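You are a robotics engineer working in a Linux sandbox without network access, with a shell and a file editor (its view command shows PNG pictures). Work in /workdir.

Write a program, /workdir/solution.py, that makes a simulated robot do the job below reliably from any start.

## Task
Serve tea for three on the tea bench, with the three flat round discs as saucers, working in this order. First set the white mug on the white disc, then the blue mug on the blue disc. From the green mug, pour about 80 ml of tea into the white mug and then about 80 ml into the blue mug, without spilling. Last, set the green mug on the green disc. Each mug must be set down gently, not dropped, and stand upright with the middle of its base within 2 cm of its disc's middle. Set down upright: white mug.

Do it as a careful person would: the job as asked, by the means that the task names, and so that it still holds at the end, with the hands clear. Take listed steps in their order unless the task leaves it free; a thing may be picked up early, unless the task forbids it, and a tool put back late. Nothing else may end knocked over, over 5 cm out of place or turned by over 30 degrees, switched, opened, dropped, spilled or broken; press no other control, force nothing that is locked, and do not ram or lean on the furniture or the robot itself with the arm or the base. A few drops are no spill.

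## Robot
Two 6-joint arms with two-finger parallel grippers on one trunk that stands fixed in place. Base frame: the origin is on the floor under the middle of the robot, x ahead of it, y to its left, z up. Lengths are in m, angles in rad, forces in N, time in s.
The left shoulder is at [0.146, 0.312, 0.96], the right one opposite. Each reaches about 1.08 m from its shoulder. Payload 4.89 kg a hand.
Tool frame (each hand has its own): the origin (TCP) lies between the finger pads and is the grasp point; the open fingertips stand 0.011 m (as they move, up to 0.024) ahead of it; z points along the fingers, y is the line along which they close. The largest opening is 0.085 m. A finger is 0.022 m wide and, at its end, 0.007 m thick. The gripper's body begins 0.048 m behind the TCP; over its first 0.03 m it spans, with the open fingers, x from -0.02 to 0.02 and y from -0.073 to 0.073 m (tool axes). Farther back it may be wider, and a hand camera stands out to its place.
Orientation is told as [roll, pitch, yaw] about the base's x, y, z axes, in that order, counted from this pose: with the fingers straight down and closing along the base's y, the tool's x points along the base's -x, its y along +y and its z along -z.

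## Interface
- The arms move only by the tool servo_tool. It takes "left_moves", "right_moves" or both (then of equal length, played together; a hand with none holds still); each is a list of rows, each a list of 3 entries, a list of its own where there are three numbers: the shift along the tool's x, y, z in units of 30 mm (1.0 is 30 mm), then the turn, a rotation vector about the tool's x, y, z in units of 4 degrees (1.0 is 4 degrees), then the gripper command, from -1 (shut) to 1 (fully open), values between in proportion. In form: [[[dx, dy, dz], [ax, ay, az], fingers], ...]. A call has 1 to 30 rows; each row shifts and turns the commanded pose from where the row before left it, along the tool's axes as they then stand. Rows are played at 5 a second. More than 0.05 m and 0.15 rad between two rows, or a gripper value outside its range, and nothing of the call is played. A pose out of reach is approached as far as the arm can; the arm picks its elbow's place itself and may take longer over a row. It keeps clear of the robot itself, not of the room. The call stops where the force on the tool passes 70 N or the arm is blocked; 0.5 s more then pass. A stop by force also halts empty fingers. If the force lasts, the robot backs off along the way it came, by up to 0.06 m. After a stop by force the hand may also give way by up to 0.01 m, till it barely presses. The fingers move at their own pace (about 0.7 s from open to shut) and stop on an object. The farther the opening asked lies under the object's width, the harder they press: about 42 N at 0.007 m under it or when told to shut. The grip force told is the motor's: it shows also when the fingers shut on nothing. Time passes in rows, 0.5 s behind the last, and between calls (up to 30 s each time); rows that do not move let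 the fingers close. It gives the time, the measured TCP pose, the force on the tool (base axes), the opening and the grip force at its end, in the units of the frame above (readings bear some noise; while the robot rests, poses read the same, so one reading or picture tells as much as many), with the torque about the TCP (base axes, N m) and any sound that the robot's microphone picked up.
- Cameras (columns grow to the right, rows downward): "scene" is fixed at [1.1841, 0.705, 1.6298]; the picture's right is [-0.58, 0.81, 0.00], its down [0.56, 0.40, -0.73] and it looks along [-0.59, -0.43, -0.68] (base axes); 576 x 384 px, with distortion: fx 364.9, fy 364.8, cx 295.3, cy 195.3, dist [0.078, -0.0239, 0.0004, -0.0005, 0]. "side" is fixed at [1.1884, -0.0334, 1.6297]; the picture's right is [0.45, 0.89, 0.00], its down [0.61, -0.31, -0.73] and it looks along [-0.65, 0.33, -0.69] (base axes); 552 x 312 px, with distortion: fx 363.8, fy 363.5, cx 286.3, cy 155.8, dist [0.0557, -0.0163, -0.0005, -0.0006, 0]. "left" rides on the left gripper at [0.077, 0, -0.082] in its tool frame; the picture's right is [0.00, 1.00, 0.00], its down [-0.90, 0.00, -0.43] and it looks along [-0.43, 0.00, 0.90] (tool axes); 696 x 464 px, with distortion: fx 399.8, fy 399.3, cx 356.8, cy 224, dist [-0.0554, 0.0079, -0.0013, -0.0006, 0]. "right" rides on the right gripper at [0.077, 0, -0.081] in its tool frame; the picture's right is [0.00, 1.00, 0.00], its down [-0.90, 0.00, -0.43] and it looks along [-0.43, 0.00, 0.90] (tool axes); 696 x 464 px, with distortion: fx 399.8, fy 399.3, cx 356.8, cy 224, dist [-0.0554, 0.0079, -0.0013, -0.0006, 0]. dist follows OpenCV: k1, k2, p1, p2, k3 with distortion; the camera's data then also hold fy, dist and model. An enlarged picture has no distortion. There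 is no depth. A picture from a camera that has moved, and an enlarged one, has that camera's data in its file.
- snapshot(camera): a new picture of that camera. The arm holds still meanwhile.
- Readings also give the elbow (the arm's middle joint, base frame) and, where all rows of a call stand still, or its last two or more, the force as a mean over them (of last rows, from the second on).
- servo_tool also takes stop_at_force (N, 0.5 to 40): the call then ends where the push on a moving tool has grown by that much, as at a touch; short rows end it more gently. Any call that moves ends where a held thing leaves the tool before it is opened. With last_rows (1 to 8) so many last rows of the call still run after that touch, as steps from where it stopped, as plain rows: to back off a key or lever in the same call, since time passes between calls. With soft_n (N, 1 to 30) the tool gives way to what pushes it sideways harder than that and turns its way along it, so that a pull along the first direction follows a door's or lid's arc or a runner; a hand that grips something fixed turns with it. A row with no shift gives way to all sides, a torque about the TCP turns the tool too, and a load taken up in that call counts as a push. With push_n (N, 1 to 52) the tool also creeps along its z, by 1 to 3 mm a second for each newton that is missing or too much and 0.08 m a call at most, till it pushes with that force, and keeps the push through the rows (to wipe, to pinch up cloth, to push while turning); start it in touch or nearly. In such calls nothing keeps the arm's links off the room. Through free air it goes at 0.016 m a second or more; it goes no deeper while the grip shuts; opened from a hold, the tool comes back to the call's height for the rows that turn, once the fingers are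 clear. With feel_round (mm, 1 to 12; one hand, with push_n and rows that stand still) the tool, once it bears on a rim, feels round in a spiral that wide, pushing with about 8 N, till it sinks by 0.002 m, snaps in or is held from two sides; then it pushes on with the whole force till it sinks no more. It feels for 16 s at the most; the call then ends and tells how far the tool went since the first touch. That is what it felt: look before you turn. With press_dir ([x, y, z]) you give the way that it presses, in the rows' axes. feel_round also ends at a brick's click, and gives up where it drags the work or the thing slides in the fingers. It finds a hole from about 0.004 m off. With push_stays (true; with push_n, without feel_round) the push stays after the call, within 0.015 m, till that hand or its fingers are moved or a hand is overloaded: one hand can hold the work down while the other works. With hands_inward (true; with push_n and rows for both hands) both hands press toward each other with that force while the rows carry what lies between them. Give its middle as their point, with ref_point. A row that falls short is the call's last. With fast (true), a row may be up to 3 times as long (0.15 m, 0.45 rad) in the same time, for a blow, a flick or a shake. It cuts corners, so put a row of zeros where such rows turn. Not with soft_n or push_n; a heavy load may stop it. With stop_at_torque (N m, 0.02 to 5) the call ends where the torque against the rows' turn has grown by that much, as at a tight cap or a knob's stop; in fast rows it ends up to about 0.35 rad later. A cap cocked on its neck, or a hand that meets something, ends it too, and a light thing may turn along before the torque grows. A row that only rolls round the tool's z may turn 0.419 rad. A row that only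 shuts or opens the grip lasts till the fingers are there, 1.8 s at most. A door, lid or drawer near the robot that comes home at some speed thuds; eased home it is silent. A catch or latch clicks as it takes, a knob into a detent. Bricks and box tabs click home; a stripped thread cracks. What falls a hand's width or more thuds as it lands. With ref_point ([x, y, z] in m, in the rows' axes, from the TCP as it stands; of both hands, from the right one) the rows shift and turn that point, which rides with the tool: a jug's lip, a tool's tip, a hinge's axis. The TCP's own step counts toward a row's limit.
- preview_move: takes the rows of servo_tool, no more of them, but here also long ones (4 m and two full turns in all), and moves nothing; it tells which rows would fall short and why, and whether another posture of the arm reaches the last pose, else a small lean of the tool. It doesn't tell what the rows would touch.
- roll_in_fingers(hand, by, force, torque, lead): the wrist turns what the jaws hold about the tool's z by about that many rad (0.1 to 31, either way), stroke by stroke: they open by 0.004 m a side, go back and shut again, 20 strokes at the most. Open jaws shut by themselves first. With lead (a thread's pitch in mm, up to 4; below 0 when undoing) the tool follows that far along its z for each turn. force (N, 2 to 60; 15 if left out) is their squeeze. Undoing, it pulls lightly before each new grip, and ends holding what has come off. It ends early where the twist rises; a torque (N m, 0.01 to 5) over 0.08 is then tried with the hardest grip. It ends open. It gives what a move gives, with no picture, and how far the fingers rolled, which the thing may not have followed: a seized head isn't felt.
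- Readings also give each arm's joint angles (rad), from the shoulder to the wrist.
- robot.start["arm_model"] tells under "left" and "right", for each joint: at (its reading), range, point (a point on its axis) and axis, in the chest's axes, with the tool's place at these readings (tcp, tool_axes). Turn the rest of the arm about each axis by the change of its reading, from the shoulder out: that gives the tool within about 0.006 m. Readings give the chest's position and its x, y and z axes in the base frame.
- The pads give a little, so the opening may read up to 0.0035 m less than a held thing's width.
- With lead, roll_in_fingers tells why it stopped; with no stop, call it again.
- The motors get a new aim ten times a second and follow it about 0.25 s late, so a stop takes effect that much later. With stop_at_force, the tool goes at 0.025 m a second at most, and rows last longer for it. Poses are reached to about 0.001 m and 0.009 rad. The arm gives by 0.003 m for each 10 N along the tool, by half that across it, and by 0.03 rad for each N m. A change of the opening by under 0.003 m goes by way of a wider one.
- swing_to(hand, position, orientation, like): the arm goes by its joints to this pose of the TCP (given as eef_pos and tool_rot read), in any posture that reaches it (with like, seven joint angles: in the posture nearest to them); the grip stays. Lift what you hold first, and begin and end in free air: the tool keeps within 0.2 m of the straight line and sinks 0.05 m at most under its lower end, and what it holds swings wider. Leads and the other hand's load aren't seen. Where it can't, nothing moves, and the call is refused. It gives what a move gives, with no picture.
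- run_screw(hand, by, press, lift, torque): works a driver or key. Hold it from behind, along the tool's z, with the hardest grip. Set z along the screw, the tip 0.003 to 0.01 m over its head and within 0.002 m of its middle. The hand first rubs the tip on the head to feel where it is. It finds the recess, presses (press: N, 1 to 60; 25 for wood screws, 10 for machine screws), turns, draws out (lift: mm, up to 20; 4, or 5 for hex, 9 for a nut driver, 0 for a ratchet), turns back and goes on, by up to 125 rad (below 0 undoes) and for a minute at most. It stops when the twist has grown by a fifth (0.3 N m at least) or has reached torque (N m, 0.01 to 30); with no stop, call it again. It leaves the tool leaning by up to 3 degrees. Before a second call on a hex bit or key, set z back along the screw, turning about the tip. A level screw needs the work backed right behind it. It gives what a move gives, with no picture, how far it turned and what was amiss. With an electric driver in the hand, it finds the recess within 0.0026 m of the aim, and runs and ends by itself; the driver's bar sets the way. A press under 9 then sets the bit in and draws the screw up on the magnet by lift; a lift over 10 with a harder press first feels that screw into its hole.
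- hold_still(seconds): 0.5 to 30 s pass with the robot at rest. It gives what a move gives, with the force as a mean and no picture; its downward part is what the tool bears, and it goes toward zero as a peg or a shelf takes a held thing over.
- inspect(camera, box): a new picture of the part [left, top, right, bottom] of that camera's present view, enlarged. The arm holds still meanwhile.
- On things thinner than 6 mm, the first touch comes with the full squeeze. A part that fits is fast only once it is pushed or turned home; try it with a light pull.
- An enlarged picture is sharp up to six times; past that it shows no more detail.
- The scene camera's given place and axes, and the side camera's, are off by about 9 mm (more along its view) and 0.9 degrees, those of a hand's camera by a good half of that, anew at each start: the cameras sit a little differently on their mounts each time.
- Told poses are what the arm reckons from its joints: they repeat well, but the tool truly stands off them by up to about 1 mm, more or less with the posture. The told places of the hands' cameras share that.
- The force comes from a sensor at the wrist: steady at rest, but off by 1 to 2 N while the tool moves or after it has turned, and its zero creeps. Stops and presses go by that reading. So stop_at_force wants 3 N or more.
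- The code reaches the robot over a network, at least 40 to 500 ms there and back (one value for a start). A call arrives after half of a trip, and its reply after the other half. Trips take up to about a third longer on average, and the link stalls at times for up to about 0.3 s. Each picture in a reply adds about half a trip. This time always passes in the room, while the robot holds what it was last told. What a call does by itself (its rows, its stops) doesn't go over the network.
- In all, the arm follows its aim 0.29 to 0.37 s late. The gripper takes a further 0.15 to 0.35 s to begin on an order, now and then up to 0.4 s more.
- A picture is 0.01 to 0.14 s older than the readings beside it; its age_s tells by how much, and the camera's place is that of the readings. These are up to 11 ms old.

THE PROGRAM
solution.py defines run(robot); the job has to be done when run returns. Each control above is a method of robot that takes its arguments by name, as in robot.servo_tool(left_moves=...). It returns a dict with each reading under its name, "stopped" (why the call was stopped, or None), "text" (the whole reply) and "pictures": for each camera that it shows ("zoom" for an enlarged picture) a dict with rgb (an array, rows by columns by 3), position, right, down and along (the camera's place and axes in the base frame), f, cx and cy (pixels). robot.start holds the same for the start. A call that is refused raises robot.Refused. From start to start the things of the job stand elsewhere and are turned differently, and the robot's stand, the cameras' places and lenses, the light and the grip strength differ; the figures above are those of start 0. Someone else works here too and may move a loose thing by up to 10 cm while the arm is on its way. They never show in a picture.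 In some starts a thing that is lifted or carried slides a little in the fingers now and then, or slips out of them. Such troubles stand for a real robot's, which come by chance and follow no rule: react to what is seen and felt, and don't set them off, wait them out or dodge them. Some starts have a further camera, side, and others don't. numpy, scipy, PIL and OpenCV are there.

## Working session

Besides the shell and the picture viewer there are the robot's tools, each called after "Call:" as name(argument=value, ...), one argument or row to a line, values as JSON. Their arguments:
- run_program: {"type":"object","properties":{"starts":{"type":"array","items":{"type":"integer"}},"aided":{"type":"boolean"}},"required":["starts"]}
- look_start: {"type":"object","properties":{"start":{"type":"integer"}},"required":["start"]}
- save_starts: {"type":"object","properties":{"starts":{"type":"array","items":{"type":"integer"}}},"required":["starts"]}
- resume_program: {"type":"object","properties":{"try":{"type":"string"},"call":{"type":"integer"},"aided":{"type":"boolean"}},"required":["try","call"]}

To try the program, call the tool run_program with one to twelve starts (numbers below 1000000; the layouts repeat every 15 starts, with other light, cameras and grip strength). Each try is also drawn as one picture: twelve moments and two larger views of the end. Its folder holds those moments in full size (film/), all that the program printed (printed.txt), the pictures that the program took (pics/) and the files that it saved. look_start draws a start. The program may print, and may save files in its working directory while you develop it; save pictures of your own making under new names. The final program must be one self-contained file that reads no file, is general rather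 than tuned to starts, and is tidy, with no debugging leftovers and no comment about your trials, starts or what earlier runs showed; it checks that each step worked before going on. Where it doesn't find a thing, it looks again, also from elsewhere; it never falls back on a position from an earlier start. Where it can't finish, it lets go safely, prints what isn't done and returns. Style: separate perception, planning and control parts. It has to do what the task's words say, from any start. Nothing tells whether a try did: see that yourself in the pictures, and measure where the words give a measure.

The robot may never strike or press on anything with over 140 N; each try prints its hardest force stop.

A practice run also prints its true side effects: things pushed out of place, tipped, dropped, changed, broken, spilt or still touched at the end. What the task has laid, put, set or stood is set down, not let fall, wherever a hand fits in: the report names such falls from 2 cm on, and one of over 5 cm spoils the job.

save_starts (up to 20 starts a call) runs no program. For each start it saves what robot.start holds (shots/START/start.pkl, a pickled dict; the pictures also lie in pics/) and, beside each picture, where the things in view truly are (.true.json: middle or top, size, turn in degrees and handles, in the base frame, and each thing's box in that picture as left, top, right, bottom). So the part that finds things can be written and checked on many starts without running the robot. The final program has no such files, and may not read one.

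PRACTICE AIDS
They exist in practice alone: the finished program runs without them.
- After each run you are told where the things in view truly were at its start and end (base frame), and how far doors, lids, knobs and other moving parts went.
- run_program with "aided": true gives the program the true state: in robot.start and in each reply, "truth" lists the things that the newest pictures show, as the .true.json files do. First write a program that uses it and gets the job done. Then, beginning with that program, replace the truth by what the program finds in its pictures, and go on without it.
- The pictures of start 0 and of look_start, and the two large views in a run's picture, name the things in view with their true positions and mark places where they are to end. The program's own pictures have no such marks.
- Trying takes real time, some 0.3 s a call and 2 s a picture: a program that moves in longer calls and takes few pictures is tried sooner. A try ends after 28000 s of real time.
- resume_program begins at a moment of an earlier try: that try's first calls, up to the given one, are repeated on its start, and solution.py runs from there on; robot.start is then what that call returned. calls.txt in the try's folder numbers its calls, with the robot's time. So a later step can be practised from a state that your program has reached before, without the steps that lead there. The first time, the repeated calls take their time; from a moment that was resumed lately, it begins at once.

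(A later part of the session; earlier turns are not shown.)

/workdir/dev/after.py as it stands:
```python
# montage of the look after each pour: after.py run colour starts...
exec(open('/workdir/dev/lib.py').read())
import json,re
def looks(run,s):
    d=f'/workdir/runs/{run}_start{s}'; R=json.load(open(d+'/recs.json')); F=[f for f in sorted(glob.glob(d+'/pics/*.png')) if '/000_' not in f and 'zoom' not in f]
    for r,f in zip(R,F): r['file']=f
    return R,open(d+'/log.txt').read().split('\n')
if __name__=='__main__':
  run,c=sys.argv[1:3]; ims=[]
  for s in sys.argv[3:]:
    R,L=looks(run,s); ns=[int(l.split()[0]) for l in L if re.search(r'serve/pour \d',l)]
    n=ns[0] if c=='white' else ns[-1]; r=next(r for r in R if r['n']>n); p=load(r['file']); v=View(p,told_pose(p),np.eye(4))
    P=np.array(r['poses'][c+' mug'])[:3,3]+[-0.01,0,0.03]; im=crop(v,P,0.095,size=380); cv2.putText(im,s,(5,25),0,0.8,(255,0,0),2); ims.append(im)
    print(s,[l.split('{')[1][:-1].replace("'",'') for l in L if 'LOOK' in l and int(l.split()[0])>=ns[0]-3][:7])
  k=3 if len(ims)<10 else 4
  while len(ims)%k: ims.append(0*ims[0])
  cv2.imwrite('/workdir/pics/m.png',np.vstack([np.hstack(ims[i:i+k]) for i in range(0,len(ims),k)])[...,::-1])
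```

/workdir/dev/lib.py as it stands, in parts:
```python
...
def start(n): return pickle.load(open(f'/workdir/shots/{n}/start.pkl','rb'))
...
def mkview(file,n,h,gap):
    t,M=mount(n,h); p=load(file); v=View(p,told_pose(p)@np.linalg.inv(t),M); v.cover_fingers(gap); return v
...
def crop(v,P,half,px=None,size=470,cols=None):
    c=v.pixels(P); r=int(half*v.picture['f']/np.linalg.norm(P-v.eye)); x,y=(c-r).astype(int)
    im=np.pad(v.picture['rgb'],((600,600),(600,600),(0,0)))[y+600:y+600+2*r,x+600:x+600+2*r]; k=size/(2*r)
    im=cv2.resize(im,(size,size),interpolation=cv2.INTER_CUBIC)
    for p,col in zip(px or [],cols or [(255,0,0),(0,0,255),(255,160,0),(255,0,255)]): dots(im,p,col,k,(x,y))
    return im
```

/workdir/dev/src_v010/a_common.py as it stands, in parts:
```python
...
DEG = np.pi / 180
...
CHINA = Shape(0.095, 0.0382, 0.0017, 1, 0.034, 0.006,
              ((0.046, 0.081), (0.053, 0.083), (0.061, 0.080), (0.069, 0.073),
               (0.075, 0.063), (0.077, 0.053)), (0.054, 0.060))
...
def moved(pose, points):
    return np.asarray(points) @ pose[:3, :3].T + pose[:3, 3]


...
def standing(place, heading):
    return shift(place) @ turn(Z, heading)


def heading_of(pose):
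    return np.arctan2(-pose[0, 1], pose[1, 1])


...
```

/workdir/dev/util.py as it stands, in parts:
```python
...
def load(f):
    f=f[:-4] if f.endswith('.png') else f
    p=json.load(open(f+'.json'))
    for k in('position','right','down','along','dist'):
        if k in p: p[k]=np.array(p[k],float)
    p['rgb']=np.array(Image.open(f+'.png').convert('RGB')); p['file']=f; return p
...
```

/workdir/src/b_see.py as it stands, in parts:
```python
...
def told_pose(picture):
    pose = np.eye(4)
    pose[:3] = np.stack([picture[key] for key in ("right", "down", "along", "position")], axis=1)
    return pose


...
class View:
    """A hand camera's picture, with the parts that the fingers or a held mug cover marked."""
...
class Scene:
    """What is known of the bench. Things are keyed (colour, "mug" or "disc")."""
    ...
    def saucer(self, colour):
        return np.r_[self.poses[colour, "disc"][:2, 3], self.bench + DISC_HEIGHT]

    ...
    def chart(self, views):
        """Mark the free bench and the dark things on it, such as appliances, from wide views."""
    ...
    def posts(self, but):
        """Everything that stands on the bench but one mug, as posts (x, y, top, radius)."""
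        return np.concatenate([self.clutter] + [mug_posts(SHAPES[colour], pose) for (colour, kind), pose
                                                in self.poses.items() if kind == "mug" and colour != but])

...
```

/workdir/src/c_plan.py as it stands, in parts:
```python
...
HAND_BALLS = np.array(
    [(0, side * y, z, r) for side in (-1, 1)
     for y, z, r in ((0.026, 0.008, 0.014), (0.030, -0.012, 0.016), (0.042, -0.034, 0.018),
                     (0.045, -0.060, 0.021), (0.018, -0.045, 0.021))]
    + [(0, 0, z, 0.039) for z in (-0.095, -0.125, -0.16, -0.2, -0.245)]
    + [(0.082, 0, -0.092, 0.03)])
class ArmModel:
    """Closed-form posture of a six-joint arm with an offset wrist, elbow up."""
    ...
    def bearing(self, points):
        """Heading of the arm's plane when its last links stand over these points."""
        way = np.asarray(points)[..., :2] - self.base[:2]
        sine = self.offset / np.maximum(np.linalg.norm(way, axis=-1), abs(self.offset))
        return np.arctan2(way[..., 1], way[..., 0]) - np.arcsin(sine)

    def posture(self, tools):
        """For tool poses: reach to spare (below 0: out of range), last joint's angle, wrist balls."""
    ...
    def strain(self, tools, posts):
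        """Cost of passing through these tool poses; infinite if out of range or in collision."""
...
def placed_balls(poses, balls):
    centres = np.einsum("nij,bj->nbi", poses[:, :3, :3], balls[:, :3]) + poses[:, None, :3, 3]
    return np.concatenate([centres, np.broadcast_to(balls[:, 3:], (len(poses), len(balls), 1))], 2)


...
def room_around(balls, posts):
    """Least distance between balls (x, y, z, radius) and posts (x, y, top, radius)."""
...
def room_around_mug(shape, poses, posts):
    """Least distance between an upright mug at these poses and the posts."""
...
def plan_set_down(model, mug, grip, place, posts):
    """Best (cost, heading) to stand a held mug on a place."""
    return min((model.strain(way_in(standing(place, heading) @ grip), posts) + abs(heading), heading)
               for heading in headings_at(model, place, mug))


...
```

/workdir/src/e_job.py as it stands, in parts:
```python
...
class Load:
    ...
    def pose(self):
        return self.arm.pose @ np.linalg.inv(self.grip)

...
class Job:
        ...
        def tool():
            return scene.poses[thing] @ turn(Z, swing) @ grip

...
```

Call:
run_program(
  starts=[0,15,1,2,3,4,5,6,8,10,11,16],
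  aided=true,
)

```text
start 0: the program ran to its end; ended at 50 s after 36 calls; force stops 0; side effects: mug is still touched; picture: runs/012_start0/film.png
truly, at the start (base frame, m): mug middle [0.796, 0.127, 0.847], turned 180.0 degrees; wear disc middle [0.636, 0.135, 0.803], turned 18.0 degrees; enamel mug middle [0.839, 0.477, 0.84], turned 180.0 degrees; wear disc middle [0.685, 0.307, 0.803], turned 11.0 degrees; enamel mug middle [0.671, 0.624, 0.84], turned 180.0 degrees; wear disc middle [0.656, 0.504, 0.803], turned 163.0 degrees
truly, at the end (base frame, m): mug middle [0.796, 0.127, 0.847], turned 180.0 degrees; wear disc middle [0.636, 0.135, 0.803], turned 18.0 degrees; enamel mug middle [0.839, 0.477, 0.84], turned 180.0 degrees; wear disc middle [0.685, 0.307, 0.803], turned 11.0 degrees; enamel mug middle [0.734, 0.597, 0.97], turned -178.0 degrees; wear disc middle [0.656, 0.504, 0.803], turned 163.0 degrees; kettle switch middle [0.914, 0.162, 0.838], turned to 0.0 degrees (shut 0.0, open 14.0); kettle lid middle [1.011, 0.214, 1.015], turned to -0.0 degrees (shut 0.0, open 82.0); kettle middle [1.01, 0.186, 0.914], turned -90.0 degrees; kettle base middle [1.01, 0.218, 0.811], turned -90.0 degrees; sponge middle [0.95, 0.83, 0.816]
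truly, parts that move: kettle switch turns from 0 (shut) to 14 (open) degrees: 0 at the start, 0 to 0 on the way, 0 at the end; kettle lid turns from 0 (shut) to 82 (open) degrees: -0 at the start, -0 to -0 on the way, -0 at the end; spoons drawer slides from 0 (shut) to 429 (open) mm: 0 at the start, 0 to 0 on the way, 0 at the end; tea towels drawer slides from 0 (shut) to 429 (open) mm: -0 at the start, -0 to -0 on the way, -0 at the end; lunch box lid turns from 0 (shut) to 105 (open) degrees: -0 at the start, -0 to -0 on the way, -0 at the end
51.0 53.2

start 15: the program ran to its end; ended at 54 s after 36 calls; force stops 0; side effects: mug is still touched; picture: runs/012_start15/film.png
truly, at the start (base frame, m): mug middle [0.796, 0.127, 0.847], turned 180.0 degrees; wear disc middle [0.636, 0.135, 0.803], turned 18.0 degrees; enamel mug middle [0.839, 0.477, 0.84], turned 180.0 degrees; wear disc middle [0.685, 0.307, 0.803], turned 11.0 degrees; enamel mug middle [0.671, 0.624, 0.84], turned 180.0 degrees; wear disc middle [0.656, 0.504, 0.803], turned 163.0 degrees
truly, at the end (base frame, m): mug middle [0.796, 0.127, 0.847], turned 180.0 degrees; wear disc middle [0.636, 0.135, 0.803], turned 18.0 degrees; enamel mug middle [0.839, 0.477, 0.84], turned 180.0 degrees; wear disc middle [0.685, 0.307, 0.803], turned 11.0 degrees; enamel mug middle [0.735, 0.598, 0.97], turned -178.0 degrees; wear disc middle [0.656, 0.504, 0.803], turned 163.0 degrees; kettle switch middle [0.914, 0.162, 0.838], turned to 0.0 degrees (shut 0.0, open 14.0); kettle lid middle [1.011, 0.214, 1.015], turned to -0.0 degrees (shut 0.0, open 82.0); kettle middle [1.01, 0.186, 0.914], turned -90.0 degrees; kettle base middle [1.01, 0.218, 0.811], turned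 -90.0 degrees; sponge middle [0.95, 0.83, 0.816]
truly, parts that move: kettle switch turns from 0 (shut) to 14 (open) degrees: 0 at the start, 0 to 0 on the way, 0 at the end; kettle lid turns from 0 (shut) to 82 (open) degrees: -0 at the start, -0 to -0 on the way, -0 at the end; spoons drawer slides from 0 (shut) to 429 (open) mm: 0 at the start, 0 to 0 on the way, 0 at the end; tea towels drawer slides from 0 (shut) to 429 (open) mm: -0 at the start, -0 to -0 on the way, -0 at the end; lunch box lid turns from 0 (shut) to 105 (open) degrees: -0 at the start, -0 to -0 on the way, -0 at the end
35.7 36.6

start 1: the program ran to its end; ended at 61 s after 25 calls; force stops 0; side effects: mug is still touched; picture: runs/012_start1/film.png
truly, at the start (base frame, m): mug middle [0.824, 0.181, 0.847], turned 180.0 degrees; wear disc middle [0.711, -0.021, 0.803], turned 64.0 degrees; enamel mug middle [0.913, 0.356, 0.84], turned 180.0 degrees; wear disc middle [0.657, 0.265, 0.803], turned -173.0 degrees; enamel mug middle [0.843, 0.492, 0.84], turned 180.0 degrees; wear disc middle [0.725, 0.621, 0.803], turned -53.0 degrees
truly, at the end (base frame, m): mug middle [0.824, 0.181, 0.847], turned 180.0 degrees; wear disc middle [0.711, -0.021, 0.803], turned 64.0 degrees; enamel mug middle [0.913, 0.356, 0.84], turned 180.0 degrees; wear disc middle [0.657, 0.265, 0.803], turned -173.0 degrees; enamel mug middle [0.775, 0.336, 0.984], turned 161.0 degrees; wear disc middle [0.725, 0.621, 0.803], turned -53.0 degrees; kettle lid middle [1.011, 0.164, 1.015], turned to -0.0 degrees (shut 0.0, open 82.0); kettle switch middle [0.914, 0.112, 0.838], turned to 0.0 degrees (shut 0.0, open 14.0); kettle middle [1.01, 0.136, 0.914], turned -90.0 degrees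; kettle base middle [1.01, 0.168, 0.811], turned -90.0 degrees
truly, parts that move: spoons drawer slides from 0 (shut) to 429 (open) mm: 0 at the start, 0 to 0 on the way, 0 at the end; kettle lid turns from 0 (shut) to 82 (open) degrees: -0 at the start, -0 to -0 on the way, -0 at the end; kettle switch turns from 0 (shut) to 14 (open) degrees: 0 at the start, 0 to 0 on the way, 0 at the end; tea towels drawer slides from 0 (shut) to 429 (open) mm: -0 at the start, -0 to -0 on the way, -0 at the end; lunch box lid turns from 0 (shut) to 105 (open) degrees: -0 at the start, -0 to -0 on the way, -0 at the end
(3, 1.9, 4, 0) 56.5 79.5 73.6

start 2: the program ran to its end; ended at 85 s after 44 calls; force stops 0; side effects: mug is still touched; picture: runs/012_start2/film.png
truly, at the start (base frame, m): mug middle [0.896, -0.041, 0.847], turned 180.0 degrees; wear disc middle [0.671, -0.097, 0.803], turned -143.0 degrees; enamel mug middle [0.864, 0.371, 0.84], turned 180.0 degrees; wear disc middle [0.64, 0.188, 0.803], turned 175.0 degrees; enamel mug middle [0.809, 0.491, 0.84], turned 180.0 degrees; wear disc middle [0.641, 0.584, 0.803], turned -36.0 degrees
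truly, at the end (base frame, m): mug middle [0.751, 0.102, 0.847], turned 178.0 degrees; wear disc middle [0.671, -0.097, 0.803], turned -143.0 degrees; enamel mug middle [0.864, 0.371, 0.84], turned 180.0 degrees; wear disc middle [0.64, 0.188, 0.803], turned 175.0 degrees; enamel mug middle [0.722, 0.262, 0.985], turned 153.0 degrees; wear disc middle [0.641, 0.584, 0.803], turned -36.0 degrees; kettle switch middle [0.914, 0.162, 0.838], turned to 0.0 degrees (shut 0.0, open 14.0); kettle lid middle [1.011, 0.214, 1.015], turned to -0.0 degrees (shut 0.0, open 82.0); kettle middle [1.01, 0.186, 0.914], turned -90.0 degrees; kettle base middle [1.01, 0.218, 0.811], turned -90.0 degrees
truly, parts that move: kettle switch turns from 0 (shut) to 14 (open) degrees: 0 at the start, 0 to 0 on the way, 0 at the end; kettle lid turns from 0 (shut) to 82 (open) degrees: -0 at the start, -0 to -0 on the way, -0 at the end; microwave door turns from 0 (shut) to 100 (open) degrees: 0 at the start, 0 to 0 on the way, 0 at the end; tea things drawer slides from 0 (shut) to 429 (open) mm: 0 at the start, 0 to 0 on the way, 0 at the end; spoons drawer slides from 0 (shut) to 429 (open) mm: 0 at the start, 0 to 0 on the way, 0 at the end; tea towels drawer slides from 0 (shut) to 429 (open) mm: -0 at the start, -0 to -0 on the way, -0 at the end
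(3, 1.9, 4, 1) 56.6 78.6 72.8

start 3: the program ran to its end; ended at 79 s after 41 calls; force stops 0; side effects: mug is still touched; picture: runs/012_start3/film.png
truly, at the start (base frame, m): mug middle [1.034, -0.087, 0.847], turned 180.0 degrees; wear disc middle [0.667, 0.019, 0.803], turned 28.0 degrees; enamel mug middle [0.827, 0.153, 0.84], turned 180.0 degrees; wear disc middle [0.652, 0.235, 0.803], turned -66.0 degrees; enamel mug middle [0.647, 0.593, 0.84], turned 180.0 degrees; wear disc middle [0.65, 0.473, 0.803], turned -24.0 degrees
truly, at the end (base frame, m): mug middle [0.753, 0.061, 0.847], turned -179.0 degrees; wear disc middle [0.667, 0.019, 0.803], turned 28.0 degrees; enamel mug middle [0.827, 0.153, 0.84], turned 180.0 degrees; wear disc middle [0.652, 0.235, 0.803], turned -66.0 degrees; enamel mug middle [0.732, 0.225, 0.985], turned 151.0 degrees; wear disc middle [0.65, 0.473, 0.803], turned -24.0 degrees; kettle switch middle [0.914, 0.112, 0.838], turned to 0.0 degrees (shut 0.0, open 14.0); kettle lid middle [1.011, 0.164, 1.015], turned to -0.0 degrees (shut 0.0, open 82.0); kettle middle [1.01, 0.136, 0.914], turned -90.0 degrees; kettle base middle [1.01, 0.168, 0.811], turned -90.0 degrees
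truly, parts that move: kettle switch turns from 0 (shut) to 14 (open) degrees: 0 at the start, 0 to 0 on the way, 0 at the end; kettle lid turns from 0 (shut) to 82 (open) degrees: -0 at the start, -0 to -0 on the way, -0 at the end; microwave door turns from 0 (shut) to 100 (open) degrees: 0 at the start, 0 to 0 on the way, 0 at the end; microwave turntable turns from 0 (shut) to 90 (open) degrees: 0 at the start, 0 to 0 on the way, 0 at the end; spoons drawer slides from 0 (shut) to 429 (open) mm: 0 at the start, 0 to 0 on the way, 0 at the end; tea towels drawer slides from 0 (shut) to 429 (open) mm: -0 at the start, -0 to -0 on the way, -0 at the end
(6, 1.9, 4, 1) 56.7 75.7 66.8

start 4: the program ran to its end; ended at 87 s after 43 calls; force stops 0; side effects: mug is still touched; picture: runs/012_start4/film.png
truly, at the start (base frame, m): mug middle [0.797, -0.105, 0.847], turned 180.0 degrees; wear disc middle [0.689, 0.057, 0.803], turned 9.0 degrees; enamel mug middle [1.013, 0.522, 0.84], turned 180.0 degrees; wear disc middle [0.791, 0.224, 0.803], turned 173.0 degrees; enamel mug middle [0.896, 0.689, 0.84], turned 180.0 degrees; wear disc middle [0.689, 0.601, 0.803], turned 140.0 degrees
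truly, at the end (base frame, m): mug middle [0.762, 0.111, 0.847], turned 180.0 degrees; wear disc middle [0.689, 0.057, 0.803], turned 9.0 degrees; enamel mug middle [1.013, 0.522, 0.84], turned 180.0 degrees; wear disc middle [0.791, 0.224, 0.803], turned 173.0 degrees; enamel mug middle [0.729, 0.271, 0.984], turned 154.0 degrees; wear disc middle [0.689, 0.601, 0.803], turned 140.0 degrees; kettle switch middle [0.914, 0.162, 0.838], turned to 0.0 degrees (shut 0.0, open 14.0); kettle lid middle [1.011, 0.214, 1.015], turned to -0.0 degrees (shut 0.0, open 82.0); kettle middle [1.01, 0.186, 0.914], turned -90.0 degrees; kettle base middle [1.01, 0.218, 0.811], turned -90.0 degrees
truly, parts that move: kettle switch turns from 0 (shut) to 14 (open) degrees: 0 at the start, 0 to 0 on the way, 0 at the end; microwave door turns from 0 (shut) to 100 (open) degrees: 0 at the start, 0 to 0 on the way, 0 at the end; kettle lid turns from 0 (shut) to 82 (open) degrees: -0 at the start, -0 to -0 on the way, -0 at the end; tea things drawer slides from 0 (shut) to 429 (open) mm: 0 at the start, 0 to 0 on the way, 0 at the end; spoons drawer slides from 0 (shut) to 429 (open) mm: 0 at the start, 0 to 0 on the way, 0 at the end; lunch box lid turns from 0 (shut) to 105 (open) degrees: -0 at the start, -0 to -0 on the way, -0 at the end; tea towels drawer slides from 0 (shut) to 429 (open) mm: -0 at the start, -0 to -0 on the way, -0 at the end
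(6, 1.9, 4, 1) 56.9 79.5 72.1

start 5: the program crashed; ended at 61 s after 32 calls; force stops 0; side effects: none; picture: runs/012_start5/film.png
truly, at the start (base frame, m): mug middle [0.837, 0.158, 0.847], turned 180.0 degrees; wear disc middle [0.651, -0.055, 0.803], turned 105.0 degrees; enamel mug middle [0.96, 0.325, 0.84], turned 180.0 degrees; wear disc middle [0.732, 0.325, 0.803], turned -35.0 degrees; enamel mug middle [0.935, 0.488, 0.84], turned 180.0 degrees; wear disc middle [0.731, 0.472, 0.803], turned 73.0 degrees
truly, at the end (base frame, m): mug middle [0.837, 0.158, 0.847], turned 180.0 degrees; wear disc middle [0.651, -0.055, 0.803], turned 105.0 degrees; enamel mug middle [0.96, 0.325, 0.84], turned 180.0 degrees; wear disc middle [0.732, 0.325, 0.803], turned -35.0 degrees; enamel mug middle [0.935, 0.488, 0.84], turned 180.0 degrees; wear disc middle [0.731, 0.472, 0.803], turned 73.0 degrees
truly, parts that move: spoons drawer slides from 0 (shut) to 429 (open) mm: 0 at the start, 0 to 0 on the way, 0 at the end; kettle lid turns from 0 (shut) to 82 (open) degrees: -0 at the start, -0 to -0 on the way, -0 at the end; lunch box lid turns from 0 (shut) to 105 (open) degrees: -0 at the start, -0 to -0 on the way, -0 at the end; kettle switch turns from 0 (shut) to 14 (open) degrees: 0 at the start, 0 to 0 on the way, 0 at the end; tea towels drawer slides from 0 (shut) to 429 (open) mm: -0 at the start, -0 to -0 on the way, -0 at the end
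Traceback (most recent call last):
  File "solution.py", line 1358, in run
    L=job.load; home=L.pose
                     ^^^^^^
AttributeError: 'NoneType' object has no attribute 'pose'

start 6: the program ran to its end; ended at 117 s after 50 calls; force stops 0; side effects: mug is still touched; picture: runs/012_start6/film.png
truly, at the start (base frame, m): mug middle [0.994, -0.135, 0.847], turned 180.0 degrees; wear disc middle [0.689, -0.032, 0.803], turned 6.0 degrees; enamel mug middle [0.721, 0.152, 0.84], turned 180.0 degrees; wear disc middle [0.703, 0.261, 0.803], turned -112.0 degrees; enamel mug middle [0.809, 0.512, 0.84], turned 180.0 degrees; wear disc middle [0.674, 0.452, 0.803], turned -97.0 degrees
truly, at the end (base frame, m): mug middle [0.754, 0.041, 0.847], turned -180.0 degrees; wear disc middle [0.689, -0.032, 0.803], turned 6.0 degrees; enamel mug middle [0.721, 0.152, 0.84], turned 180.0 degrees; wear disc middle [0.703, 0.261, 0.803], turned -112.0 degrees; enamel mug middle [0.736, 0.205, 0.983], turned 149.0 degrees; wear disc middle [0.674, 0.452, 0.803], turned -97.0 degrees; kettle switch middle [0.914, 0.112, 0.838], turned to 0.0 degrees (shut 0.0, open 14.0); kettle lid middle [1.011, 0.164, 1.015], turned to -0.0 degrees (shut 0.0, open 82.0); kettle middle [1.01, 0.136, 0.914], turned -90.0 degrees; kettle base middle [1.01, 0.168, 0.811], turned -90.0 degrees
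truly, parts that move: kettle switch turns from 0 (shut) to 14 (open) degrees: 0 at the start, 0 to 0 on the way, 0 at the end; kettle lid turns from 0 (shut) to 82 (open) degrees: -0 at the start, -0 to -0 on the way, -0 at the end; microwave door turns from 0 (shut) to 100 (open) degrees: 0 at the start, 0 to 0 on the way, 0 at the end; microwave turntable turns from 0 (shut) to 90 (open) degrees: 0 at the start, 0 to 0 on the way, 0 at the end; lunch box lid turns from 0 (shut) to 105 (open) degrees: -0 at the start, -0 to -0 on the way, -0 at the end
(6, 2.8, 1, 1) 58.1 77.6 71.3

start 8: the program ran to its end; ended at 55 s after 26 calls; force stops 0; side effects: mug is still touched; picture: runs/012_start8/film.png
truly, at the start (base frame, m): mug middle [0.817, 0.161, 0.847], turned 180.0 degrees; wear disc middle [0.686, 0.055, 0.803], turned -17.0 degrees; enamel mug middle [0.914, 0.431, 0.84], turned -180.0 degrees; wear disc middle [0.646, 0.222, 0.803], turned -64.0 degrees; enamel mug middle [0.776, 0.647, 0.84], turned 180.0 degrees; wear disc middle [0.756, 0.504, 0.803], turned 9.0 degrees
truly, at the end (base frame, m): mug middle [0.817, 0.161, 0.847], turned -180.0 degrees; wear disc middle [0.686, 0.055, 0.803], turned -17.0 degrees; enamel mug middle [0.914, 0.431, 0.84], turned -180.0 degrees; wear disc middle [0.646, 0.222, 0.803], turned -64.0 degrees; enamel mug middle [0.676, 0.103, 0.984], turned 153.0 degrees; wear disc middle [0.756, 0.504, 0.803], turned 9.0 degrees; kettle switch middle [0.913, 0.163, 0.838], turned to 0.0 degrees (shut 0.0, open 14.0); kettle lid middle [1.011, 0.215, 1.015], turned to -0.0 degrees (shut 0.0, open 82.0); kettle middle [1.01, 0.187, 0.914], turned -90.0 degrees; kettle base middle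 [1.01, 0.218, 0.811], turned -90.0 degrees
truly, parts that move: spoons drawer slides from 0 (shut) to 429 (open) mm: 0 at the start, 0 to 0 on the way, 0 at the end; tea towels drawer slides from 0 (shut) to 429 (open) mm: -0 at the start, -0 to -0 on the way, -0 at the end; kettle switch turns from 0 (shut) to 14 (open) degrees: 0 at the start, 0 to 0 on the way, 0 at the end; kettle lid turns from 0 (shut) to 82 (open) degrees: -0 at the start, -0 to -0 on the way, -0 at the end
(4, 4, -2, 1) 59.5 77.6 73.6

start 10: the program ran to its end; ended at 94 s after 43 calls; force stops 0; side effects: mug is still touched; picture: runs/012_start10/film.png
truly, at the start (base frame, m): mug middle [0.913, -0.055, 0.847], turned 180.0 degrees; wear disc middle [0.643, -0.078, 0.803], turned -38.0 degrees; enamel mug middle [0.822, 0.286, 0.84], turned 180.0 degrees; wear disc middle [0.683, 0.147, 0.803], turned 102.0 degrees; enamel mug middle [0.854, 0.425, 0.84], turned 180.0 degrees; wear disc middle [0.703, 0.478, 0.803], turned -137.0 degrees
truly, at the end (base frame, m): mug middle [0.752, 0.091, 0.847], turned -176.0 degrees; wear disc middle [0.643, -0.078, 0.803], turned -38.0 degrees; enamel mug middle [0.822, 0.286, 0.84], turned 180.0 degrees; wear disc middle [0.683, 0.147, 0.803], turned 102.0 degrees; enamel mug middle [0.724, 0.254, 0.983], turned 153.0 degrees; wear disc middle [0.703, 0.478, 0.803], turned -137.0 degrees; kettle switch middle [0.914, 0.112, 0.838], turned to 0.0 degrees (shut 0.0, open 14.0); kettle lid middle [1.011, 0.164, 1.015], turned to -0.0 degrees (shut 0.0, open 82.0); kettle middle [1.01, 0.136, 0.914], turned -90.0 degrees; kettle base middle [1.01, 0.168, 0.811], turned -90.0 degrees
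truly, parts that move: kettle switch turns from 0 (shut) to 14 (open) degrees: 0 at the start, 0 to 0 on the way, 0 at the end; kettle lid turns from 0 (shut) to 82 (open) degrees: -0 at the start, -0 to -0 on the way, -0 at the end; microwave door turns from 0 (shut) to 100 (open) degrees: 0 at the start, 0 to 0 on the way, 0 at the end; spoons drawer slides from 0 (shut) to 429 (open) mm: 0 at the start, 0 to 0 on the way, 0 at the end; tea towels drawer slides from 0 (shut) to 429 (open) mm: -0 at the start, -0 to -0 on the way, -0 at the end; lunch box lid turns from 0 (shut) to 105 (open) degrees: -0 at the start, -0 to -0 on the way, -0 at the end
(8, 2.2, 3, 1) 57.2 75.7 65.3

start 11: the program ran to its end; ended at 98 s after 45 calls; force stops 0; side effects: mug is still touched; picture: runs/012_start11/film.png
truly, at the start (base frame, m): mug middle [0.829, -0.074, 0.847], turned 180.0 degrees; wear disc middle [0.692, 0.156, 0.803], turned 8.0 degrees; enamel mug middle [0.824, 0.278, 0.84], turned 180.0 degrees; wear disc middle [0.652, 0.301, 0.803], turned -76.0 degrees; enamel mug middle [0.773, 0.662, 0.84], turned 180.0 degrees; wear disc middle [0.67, 0.531, 0.803], turned -104.0 degrees
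truly, at the end (base frame, m): mug middle [0.751, 0.089, 0.847], turned -177.0 degrees; wear disc middle [0.692, 0.156, 0.803], turned 8.0 degrees; enamel mug middle [0.824, 0.278, 0.84], turned 180.0 degrees; wear disc middle [0.652, 0.301, 0.803], turned -76.0 degrees; enamel mug middle [0.723, 0.254, 0.984], turned 153.0 degrees; wear disc middle [0.67, 0.531, 0.803], turned -104.0 degrees; kettle switch middle [0.914, 0.212, 0.838], turned to 0.0 degrees (shut 0.0, open 14.0); kettle lid middle [1.011, 0.264, 1.015], turned to -0.0 degrees (shut 0.0, open 82.0); kettle middle [1.01, 0.236, 0.914], turned -90.0 degrees; kettle base middle [1.01, 0.268, 0.811], turned -90.0 degrees
truly, parts that move: microwave door turns from 0 (shut) to 100 (open) degrees: 0 at the start, 0 to 0 on the way, 0 at the end; kettle switch turns from 0 (shut) to 14 (open) degrees: 0 at the start, 0 to 0 on the way, 0 at the end; kettle lid turns from 0 (shut) to 82 (open) degrees: -0 at the start, -0 to -0 on the way, -0 at the end; tea things drawer slides from 0 (shut) to 429 (open) mm: 0 at the start, 0 to 0 on the way, 0 at the end; spare rags drawer slides from 0 (shut) to 429 (open) mm: 0 at the start, 0 to 0 on the way, 0 at the end; tea towels drawer slides from 0 (shut) to 429 (open) mm: -0 at the start, -0 to -0 on the way, -0 at the end
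(6, 1.4, 7, 1) 55.9 76.6 69.8

start 16: the program ran to its end; ended at 52 s after 26 calls; force stops 0; side effects: mug is still touched; picture: runs/012_start16/film.png
truly, at the start (base frame, m): mug middle [0.824, 0.181, 0.847], turned 180.0 degrees; wear disc middle [0.711, -0.021, 0.803], turned 64.0 degrees; enamel mug middle [0.913, 0.356, 0.84], turned 180.0 degrees; wear disc middle [0.657, 0.265, 0.803], turned -173.0 degrees; enamel mug middle [0.843, 0.492, 0.84], turned 180.0 degrees; wear disc middle [0.725, 0.621, 0.803], turned -53.0 degrees
truly, at the end (base frame, m): mug middle [0.824, 0.181, 0.847], turned 180.0 degrees; wear disc middle [0.711, -0.021, 0.803], turned 64.0 degrees; enamel mug middle [0.913, 0.356, 0.84], turned 180.0 degrees; wear disc middle [0.657, 0.265, 0.803], turned -173.0 degrees; enamel mug middle [0.775, 0.336, 0.986], turned 160.0 degrees; wear disc middle [0.725, 0.621, 0.803], turned -53.0 degrees; kettle lid middle [1.011, 0.164, 1.015], turned to -0.0 degrees (shut 0.0, open 82.0); kettle switch middle [0.914, 0.112, 0.838], turned to 0.0 degrees (shut 0.0, open 14.0); kettle middle [1.01, 0.136, 0.914], turned -90.0 degrees; kettle base middle [1.01, 0.168, 0.811], turned -90.0 degrees
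truly, parts that move: spoons drawer slides from 0 (shut) to 429 (open) mm: 0 at the start, 0 to 0 on the way, 0 at the end; kettle lid turns from 0 (shut) to 82 (open) degrees: -0 at the start, -0 to -0 on the way, -0 at the end; kettle switch turns from 0 (shut) to 14 (open) degrees: 0 at the start, 0 to 0 on the way, 0 at the end; tea towels drawer slides from 0 (shut) to 429 (open) mm: -0 at the start, -0 to -0 on the way, -0 at the end; lunch box lid turns from 0 (shut) to 105 (open) degrees: -0 at the start, -0 to -0 on the way, -0 at the end
(6, 4, -2, 1) 59.6 80.4 74.4
```

```bash
cd /workdir && cat > dev/q2.py <<'E'
from after import *
ims=[]
for s in (1,2,3,4,6,8,10,11,16):
    R,L=looks('012',s); site=np.load(f'/workdir/runs/012_start{s}/site.npy'); p=load(R[-1]['file']); v=View(p,told_pose(p),np.eye(4))
    im=crop(v,moved(site,[-0.045,0,-0.07]),0.115,size=360); cv2.putText(im,str(s)+' '+open(f'/workdir/runs/012_start{s}/printed.txt').read().split(')')[0],(5,25),0,0.7,(255,0,0),2); ims.append(im)
cv2.imwrite('/workdir/pics/m.png',np.vstack([np.hstack(ims[i:i+3]) for i in range(0,9,3)])[...,::-1])
rows=[]
for s in (0,15):
    site=np.load(f'/workdir/runs/012_start{s}/site.npy'); ims=[]
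    print([l.split()[1] for l in open(f'/workdir/runs/012_start{s}/calls.txt')][-16:-6])
    for f in sorted(glob.glob(f'/workdir/runs/012_start{s}/pics/*right.png'))[-9:-1]:
        p=load(f); v=View(p,told_pose(p),np.eye(4)); ims.append(crop(v,moved(site,[-0.015,0,0.015]),0.06,size=300)[::-1,::-1])
    rows+=[np.hstack(ims[:4]),np.hstack(ims[4:])]
cv2.imwrite('/workdir/pics/m2.png',np.vstack(rows[:3])[...,::-1])
E
cd dev; python q2.py
```

```text
['39.5', '39.6', '39.7', '39.8', '40.0', '40.1', '40.2', '40.4', '40.5', '40.6']
['41.9', '42.0', '42.3', '42.5', '42.7', '43.0', '43.2', '43.5', '43.7', '43.9']
```

View /workdir/pics/m.png

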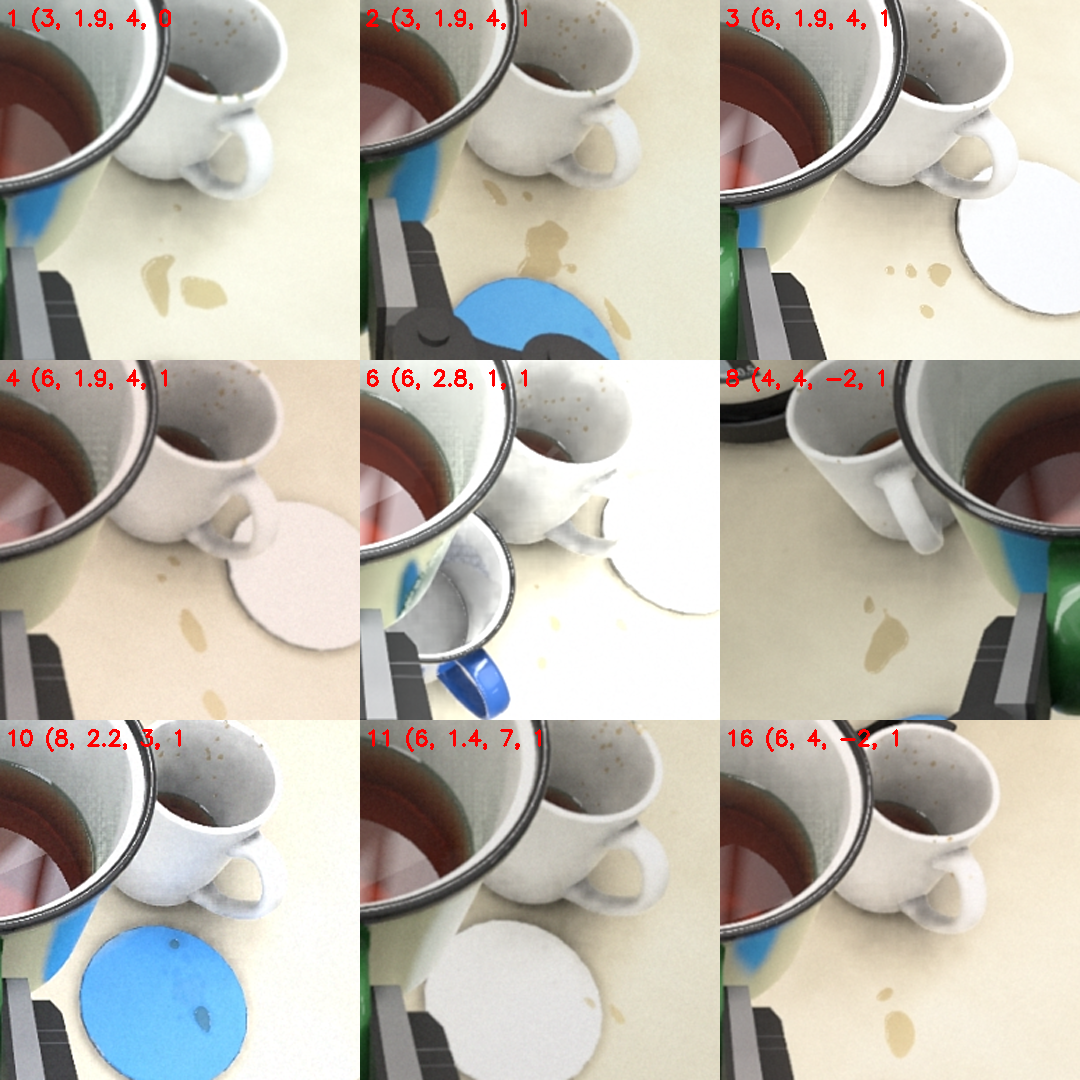

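View /workdir/pics/m2.png

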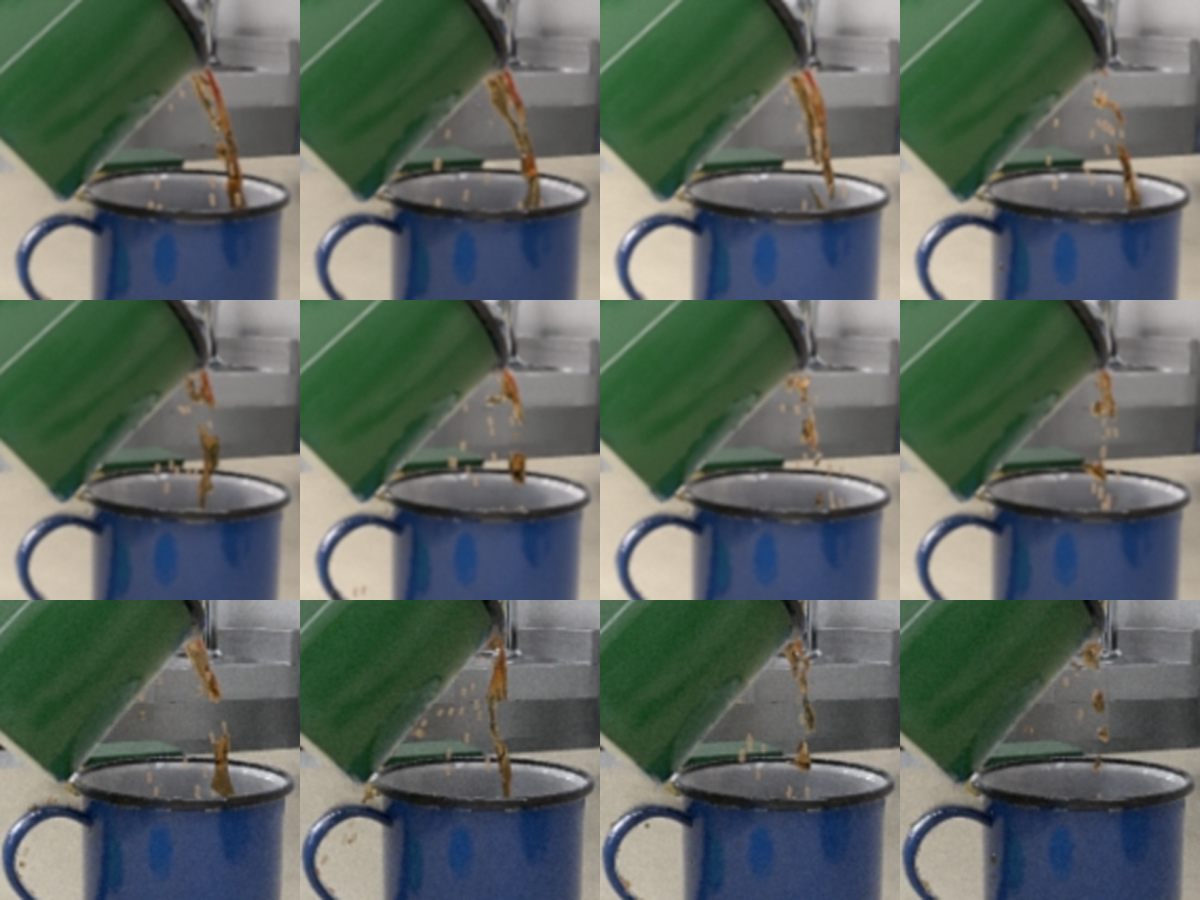

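```bash
cd /workdir/dev && sed -e 's/R\[-1\]/R[-2]/; s/\[-0.045,0,-0.07\]),0.115,size=360/[0.02,0,-0.045]),0.075,size=300/' -e '/^rows=/,$d' q2.py > q3.py && python q3.py; cut -c1-160 ../runs/012_start5/log.txt | grep LOOK | head -4; cut -c1-190 ../runs/011_start1/log.txt | sed -n 7,50p | grep -v "travel"
```

```text
3 5.8   LOOK bench 0.8029 bd[732 326 809] bm[971 327 807] gd[731 471 807] gm[947 488 806] wm[856 157 802] {'green': 217.8}
6 13.2   LOOK bench 0.8029 bd[732 326 809] bm[971 327 807] gd[731 471 807] gm[947 488 806] wd[652 -54 808] wm[858 159 801] {'green': 223.6}
9 20.9   LOOK bench 0.8029 bm[974 325 801] gm[950 487 800] {'green': 220.7}
11 23.3   LOOK bench 0.8029 {}
3 6.3   LOOK bench 0.7937 bd[654 262 800] bm[923 356 801] gd[724 621 800] gm[853 491 801] wm[840 178 797] {'green': 205.3}
6 14.5   LOOK bench 0.7937 bd[657 262 800] bm[923 356 801] gm[853 491 801] wd[710 -26 800] wm[843 178 795] {'green': 224.6}
10 27.9   LOOK bench 0.7937 bm[926 355 798] wm[841 181 798] {}
11 31.1 left place/take/follow 6 [0.7317, 0.1812, 0.9083] gap 0.0473 0.1 [-1.2, -2.5, 1.7] 
12 31.1   LOOK bench 0.7937 wm[842 181 798] {}
13 35.2 left place/take/feel_to 11 [0.7704, 0.1816, 0.8774] gap 0.0473 0.0 [0.1, 0.3, -0.2] 
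14 37.8 left place/take/open_to 1 [0.7703, 0.1817, 0.8772] gap 0.0135 36.9 [-0.3, 0.4, -0.2] 
15 39.9 left place/take/follow 5 [0.7707, 0.1804, 0.8951] gap 0.0135 36.7 [0.0, 0.1, -3.6] 
15 39.9       truth mug [0.824, 0.18, 0.865] 180.0 0
16 39.9   LOOK bench 0.7985 {}
16 39.9   HELD white [-1.2  0.1 -0.3] [ 0.2 -0.1  0.3] tea 0
17 42.8 left free_hand/let_down/set_down/follow 3 [0.7709, 0.1803, 0.8946] gap 0.0135 37.0 [-0.2, 0.1, -3.5] 
18 45.9 left free_hand/let_down/set_down/feel_to 10 [0.7704, 0.1795, 0.8771] gap 0.0135 36.7 [0.2, 0.1, -1.9] stopped in row 10 (left hand): the force on the tool changed by as much as was a
18 45.9       truth mug [0.824, 0.179, 0.848] 180.0 0
19 47.8 left free_hand/let_down/set_down/release/open_to 1 [0.7703, 0.1795, 0.8772] gap 0.0473 0.2 [0.1, 0.2, 0.0] 
20 50.0 left free_hand/let_down/set_down/release/follow 5 [0.732, 0.1802, 0.909] gap 0.0473 0.1 [0.5, 0.1, -0.3] 
21 50.0   LOOK bench 0.7985 wm[842 179 798] {}
24 55.6   LOOK bench 0.7985 bm[926 355 798] wm[842 179 798] {}
25 58.8 left place/take/follow 6 [0.7317, 0.1802, 0.9085] gap 0.0473 0.0 [0.1, 0.2, 0.5] 
26 58.8   LOOK bench 0.7985 wm[842 179 799] {}
27 62.6 left place/take/feel_to 10 [0.7711, 0.1802, 0.8775] gap 0.0473 0.0 [-0.3, -0.5, 0.1] 
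28 64.8 left place/take/open_to 1 [0.771, 0.1801, 0.8774] gap 0.0135 36.8 [-0.3, -0.4, 0.2] 
29 66.9 left place/take/follow 5 [0.7706, 0.1793, 0.8952] gap 0.0135 37.0 [-0.2, -0.3, -3.4] 
30 66.9   LOOK bench 0.7987 {}
30 66.9   HELD white [-0.6 -0.   0.1] [ 0.4 -0.   0.4] tea 0
31 71.7 left place/bring_over/carry/follow 14 [0.6386, -0.024, 0.8961] gap 0.0135 36.6 [0.3, 0.0, -2.8] 
31 71.7       truth mug [0.692, -0.025, 0.866] 179.0 0
32 71.7   LOOK bench 0.7987 {}
32 71.7   HELD white [-0.5 -0.  -0.3] [ 0.4 -0.3  0.5] tea 0
33 74.2 left place/set_down/follow 3 [0.6381, -0.0246, 0.8954] gap 0.0135 36.0 [0.1, -0.2, -3.0] 
34 76.7 left place/set_down/feel_to 10 [0.6384, -0.025, 0.8839] gap 0.0135 36.7 [0.6, -0.4, -1.9] stopped in row 8 (left hand): the force on the tool changed by as much as was asked; the com
34 76.7       truth mug [0.691, -0.026, 0.854] 179.0 0
35 78.7 left place/set_down/release/open_to 1 [0.6384, -0.0251, 0.884] gap 0.0473 0.0 [0.1, -0.4, -0.2] 
36 80.8 left place/set_down/release/follow 5 [0.6, -0.0251, 0.9162] gap 0.0473 0.0 [0.1, -0.3, -0.2] 
37 80.8   LOOK bench 0.7987 wd[709 -21 805] wm[708 -26 804] {}
```

View /workdir/pics/m.png

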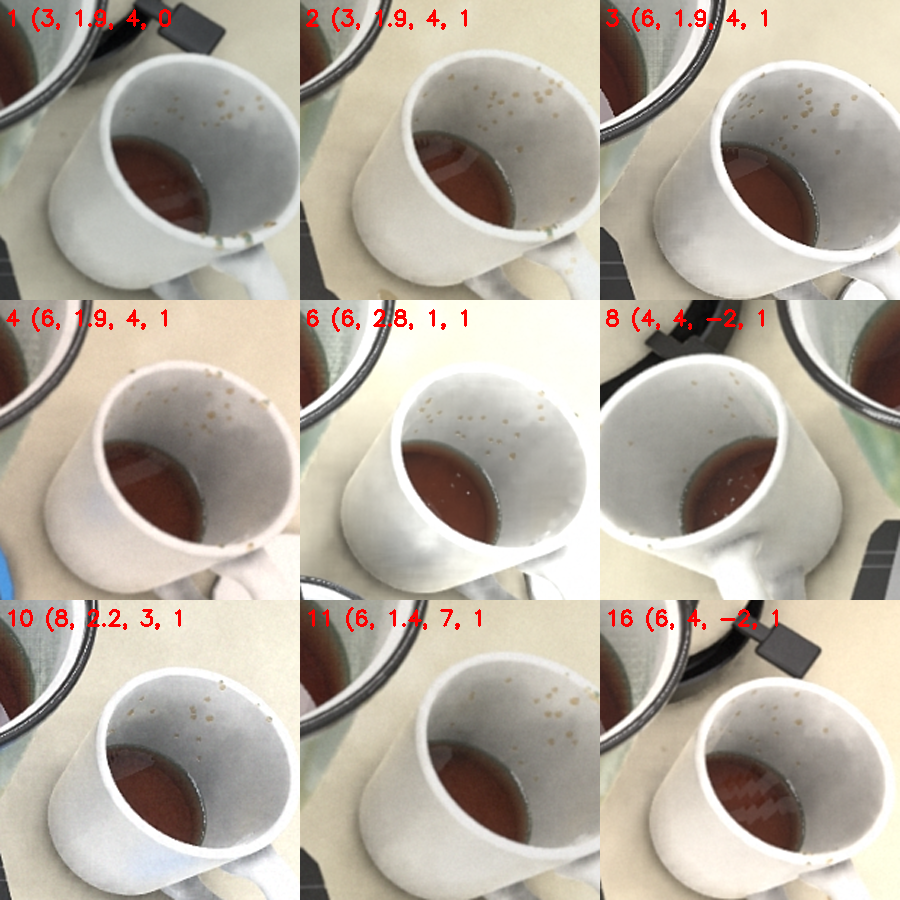

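```bash
cd /workdir/dev && cut -c1-150 ../runs/012_start5/log.txt | sed -n '14,40p' | grep -v travel; cat > q4.py <<'E'
from after import *
def scene_at(run,s,n,bench):
    R,L=looks(run,s); sc=Scene(); sc.bench=bench
    P=lambda r:{tuple(k.split()):np.array(v) for k,v in r['poses'].items()}
    sc.poses=P(R[1]); sc.chart([mkview(r['file'],s,r['hand'],r['gap']) for r in R[:2]])
    r=next(r for r in R if r['n']==n); sc.poses=P(r); return sc,r,mkview(r['file'],s,r['hand'],r['gap'])
if __name__=='__main__':
    sc,r,v=scene_at('011',1,16,0.7937); m=ArmModel(start(1),'left'); g=np.array(r['grip']); pose=v.tool@np.linalg.inv(g)
    st=standing(pose[:3,3],heading_of(pose)); print(heading_of(pose)/DEG,m.bearing(pose[:3,3])/DEG,m.posture(st@g)[:2],m.twist_limit,room_around_mug(CHINA,st[None],sc.posts('white')),m.strain([st@g],sc.posts('white')))
    print(room_around(placed_balls((st@g)[None],HAND_BALLS),sc.posts('white')), plan_set_down(m,pose,g,sc.saucer('white'),sc.posts('white')))
    C=sc.clutter; print(C[np.linalg.norm(C[:,:2]-pose[:2,3],axis=1)<0.09,:2].T)
E
python q4.py
```

```text
9 20.9   LOOK bench 0.8029 bm[974 325 801] gm[950 487 800] {'green': 220.7}
10 23.3 left take/follow 6 [0.8393, 0.4873, 0.9014] gap 0.0472 0.1 [-3.4, -6.6, -0.5] 
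11 23.3   LOOK bench 0.8029 {}
14 28.7   LOOK bench 0.8029 bd[732 325 809] bm[974 325 801] gd[731 471 807] gm[947 487 806] wm[858 159 801] {'green': 217.8}
16 32.7   LOOK bench 0.8029 bm[974 325 801] gm[950 487 800] {'green': 220.7}
18 36.6   LOOK bench 0.8029 bd[732 325 809] bm[974 325 801] gd[731 471 807] gm[950 487 800] wm[858 159 801] {'green': 217.8}
20 40.6   LOOK bench 0.8029 bm[975 325 801] gm[950 487 800] {'green': 220.7}
21 43.0 left take/follow 6 [0.841, 0.4869, 0.9024] gap 0.0472 0.1 [-3.0, -6.6, -0.8] 
22 43.0   LOOK bench 0.8029 {}
25 48.5   LOOK bench 0.8029 bd[732 326 809] bm[975 325 801] gd[731 471 807] gm[946 487 806] wm[858 159 801] {'green': 217.8}
27 52.6   LOOK bench 0.8029 bm[975 325 801] gm[950 487 800] {'green': 220.7}
28 55.1 left take/follow 6 [0.8405, 0.4866, 0.9015] gap 0.0472 0.1 [-3.3, -6.7, -0.5] 
29 55.1   LOOK bench 0.8029 {}
32 60.5   LOOK bench 0.8029 bd[732 326 809] bm[975 325 801] gd[731 471 807] gm[947 487 805] wm[858 159 801] {'green': 217.8}
-0.6671118933254699 -7.690780822669042 (array([-1.]), array([3.03])) 3.0243300000000004 0.036486915193348686 inf
0.15160894565537106 (np.float64(0.010799837763367404), np.float64(-0.010799837763367404))
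[[0.92 0.93 0.93 0.93]
 [0.16 0.17 0.18 0.19]]
```

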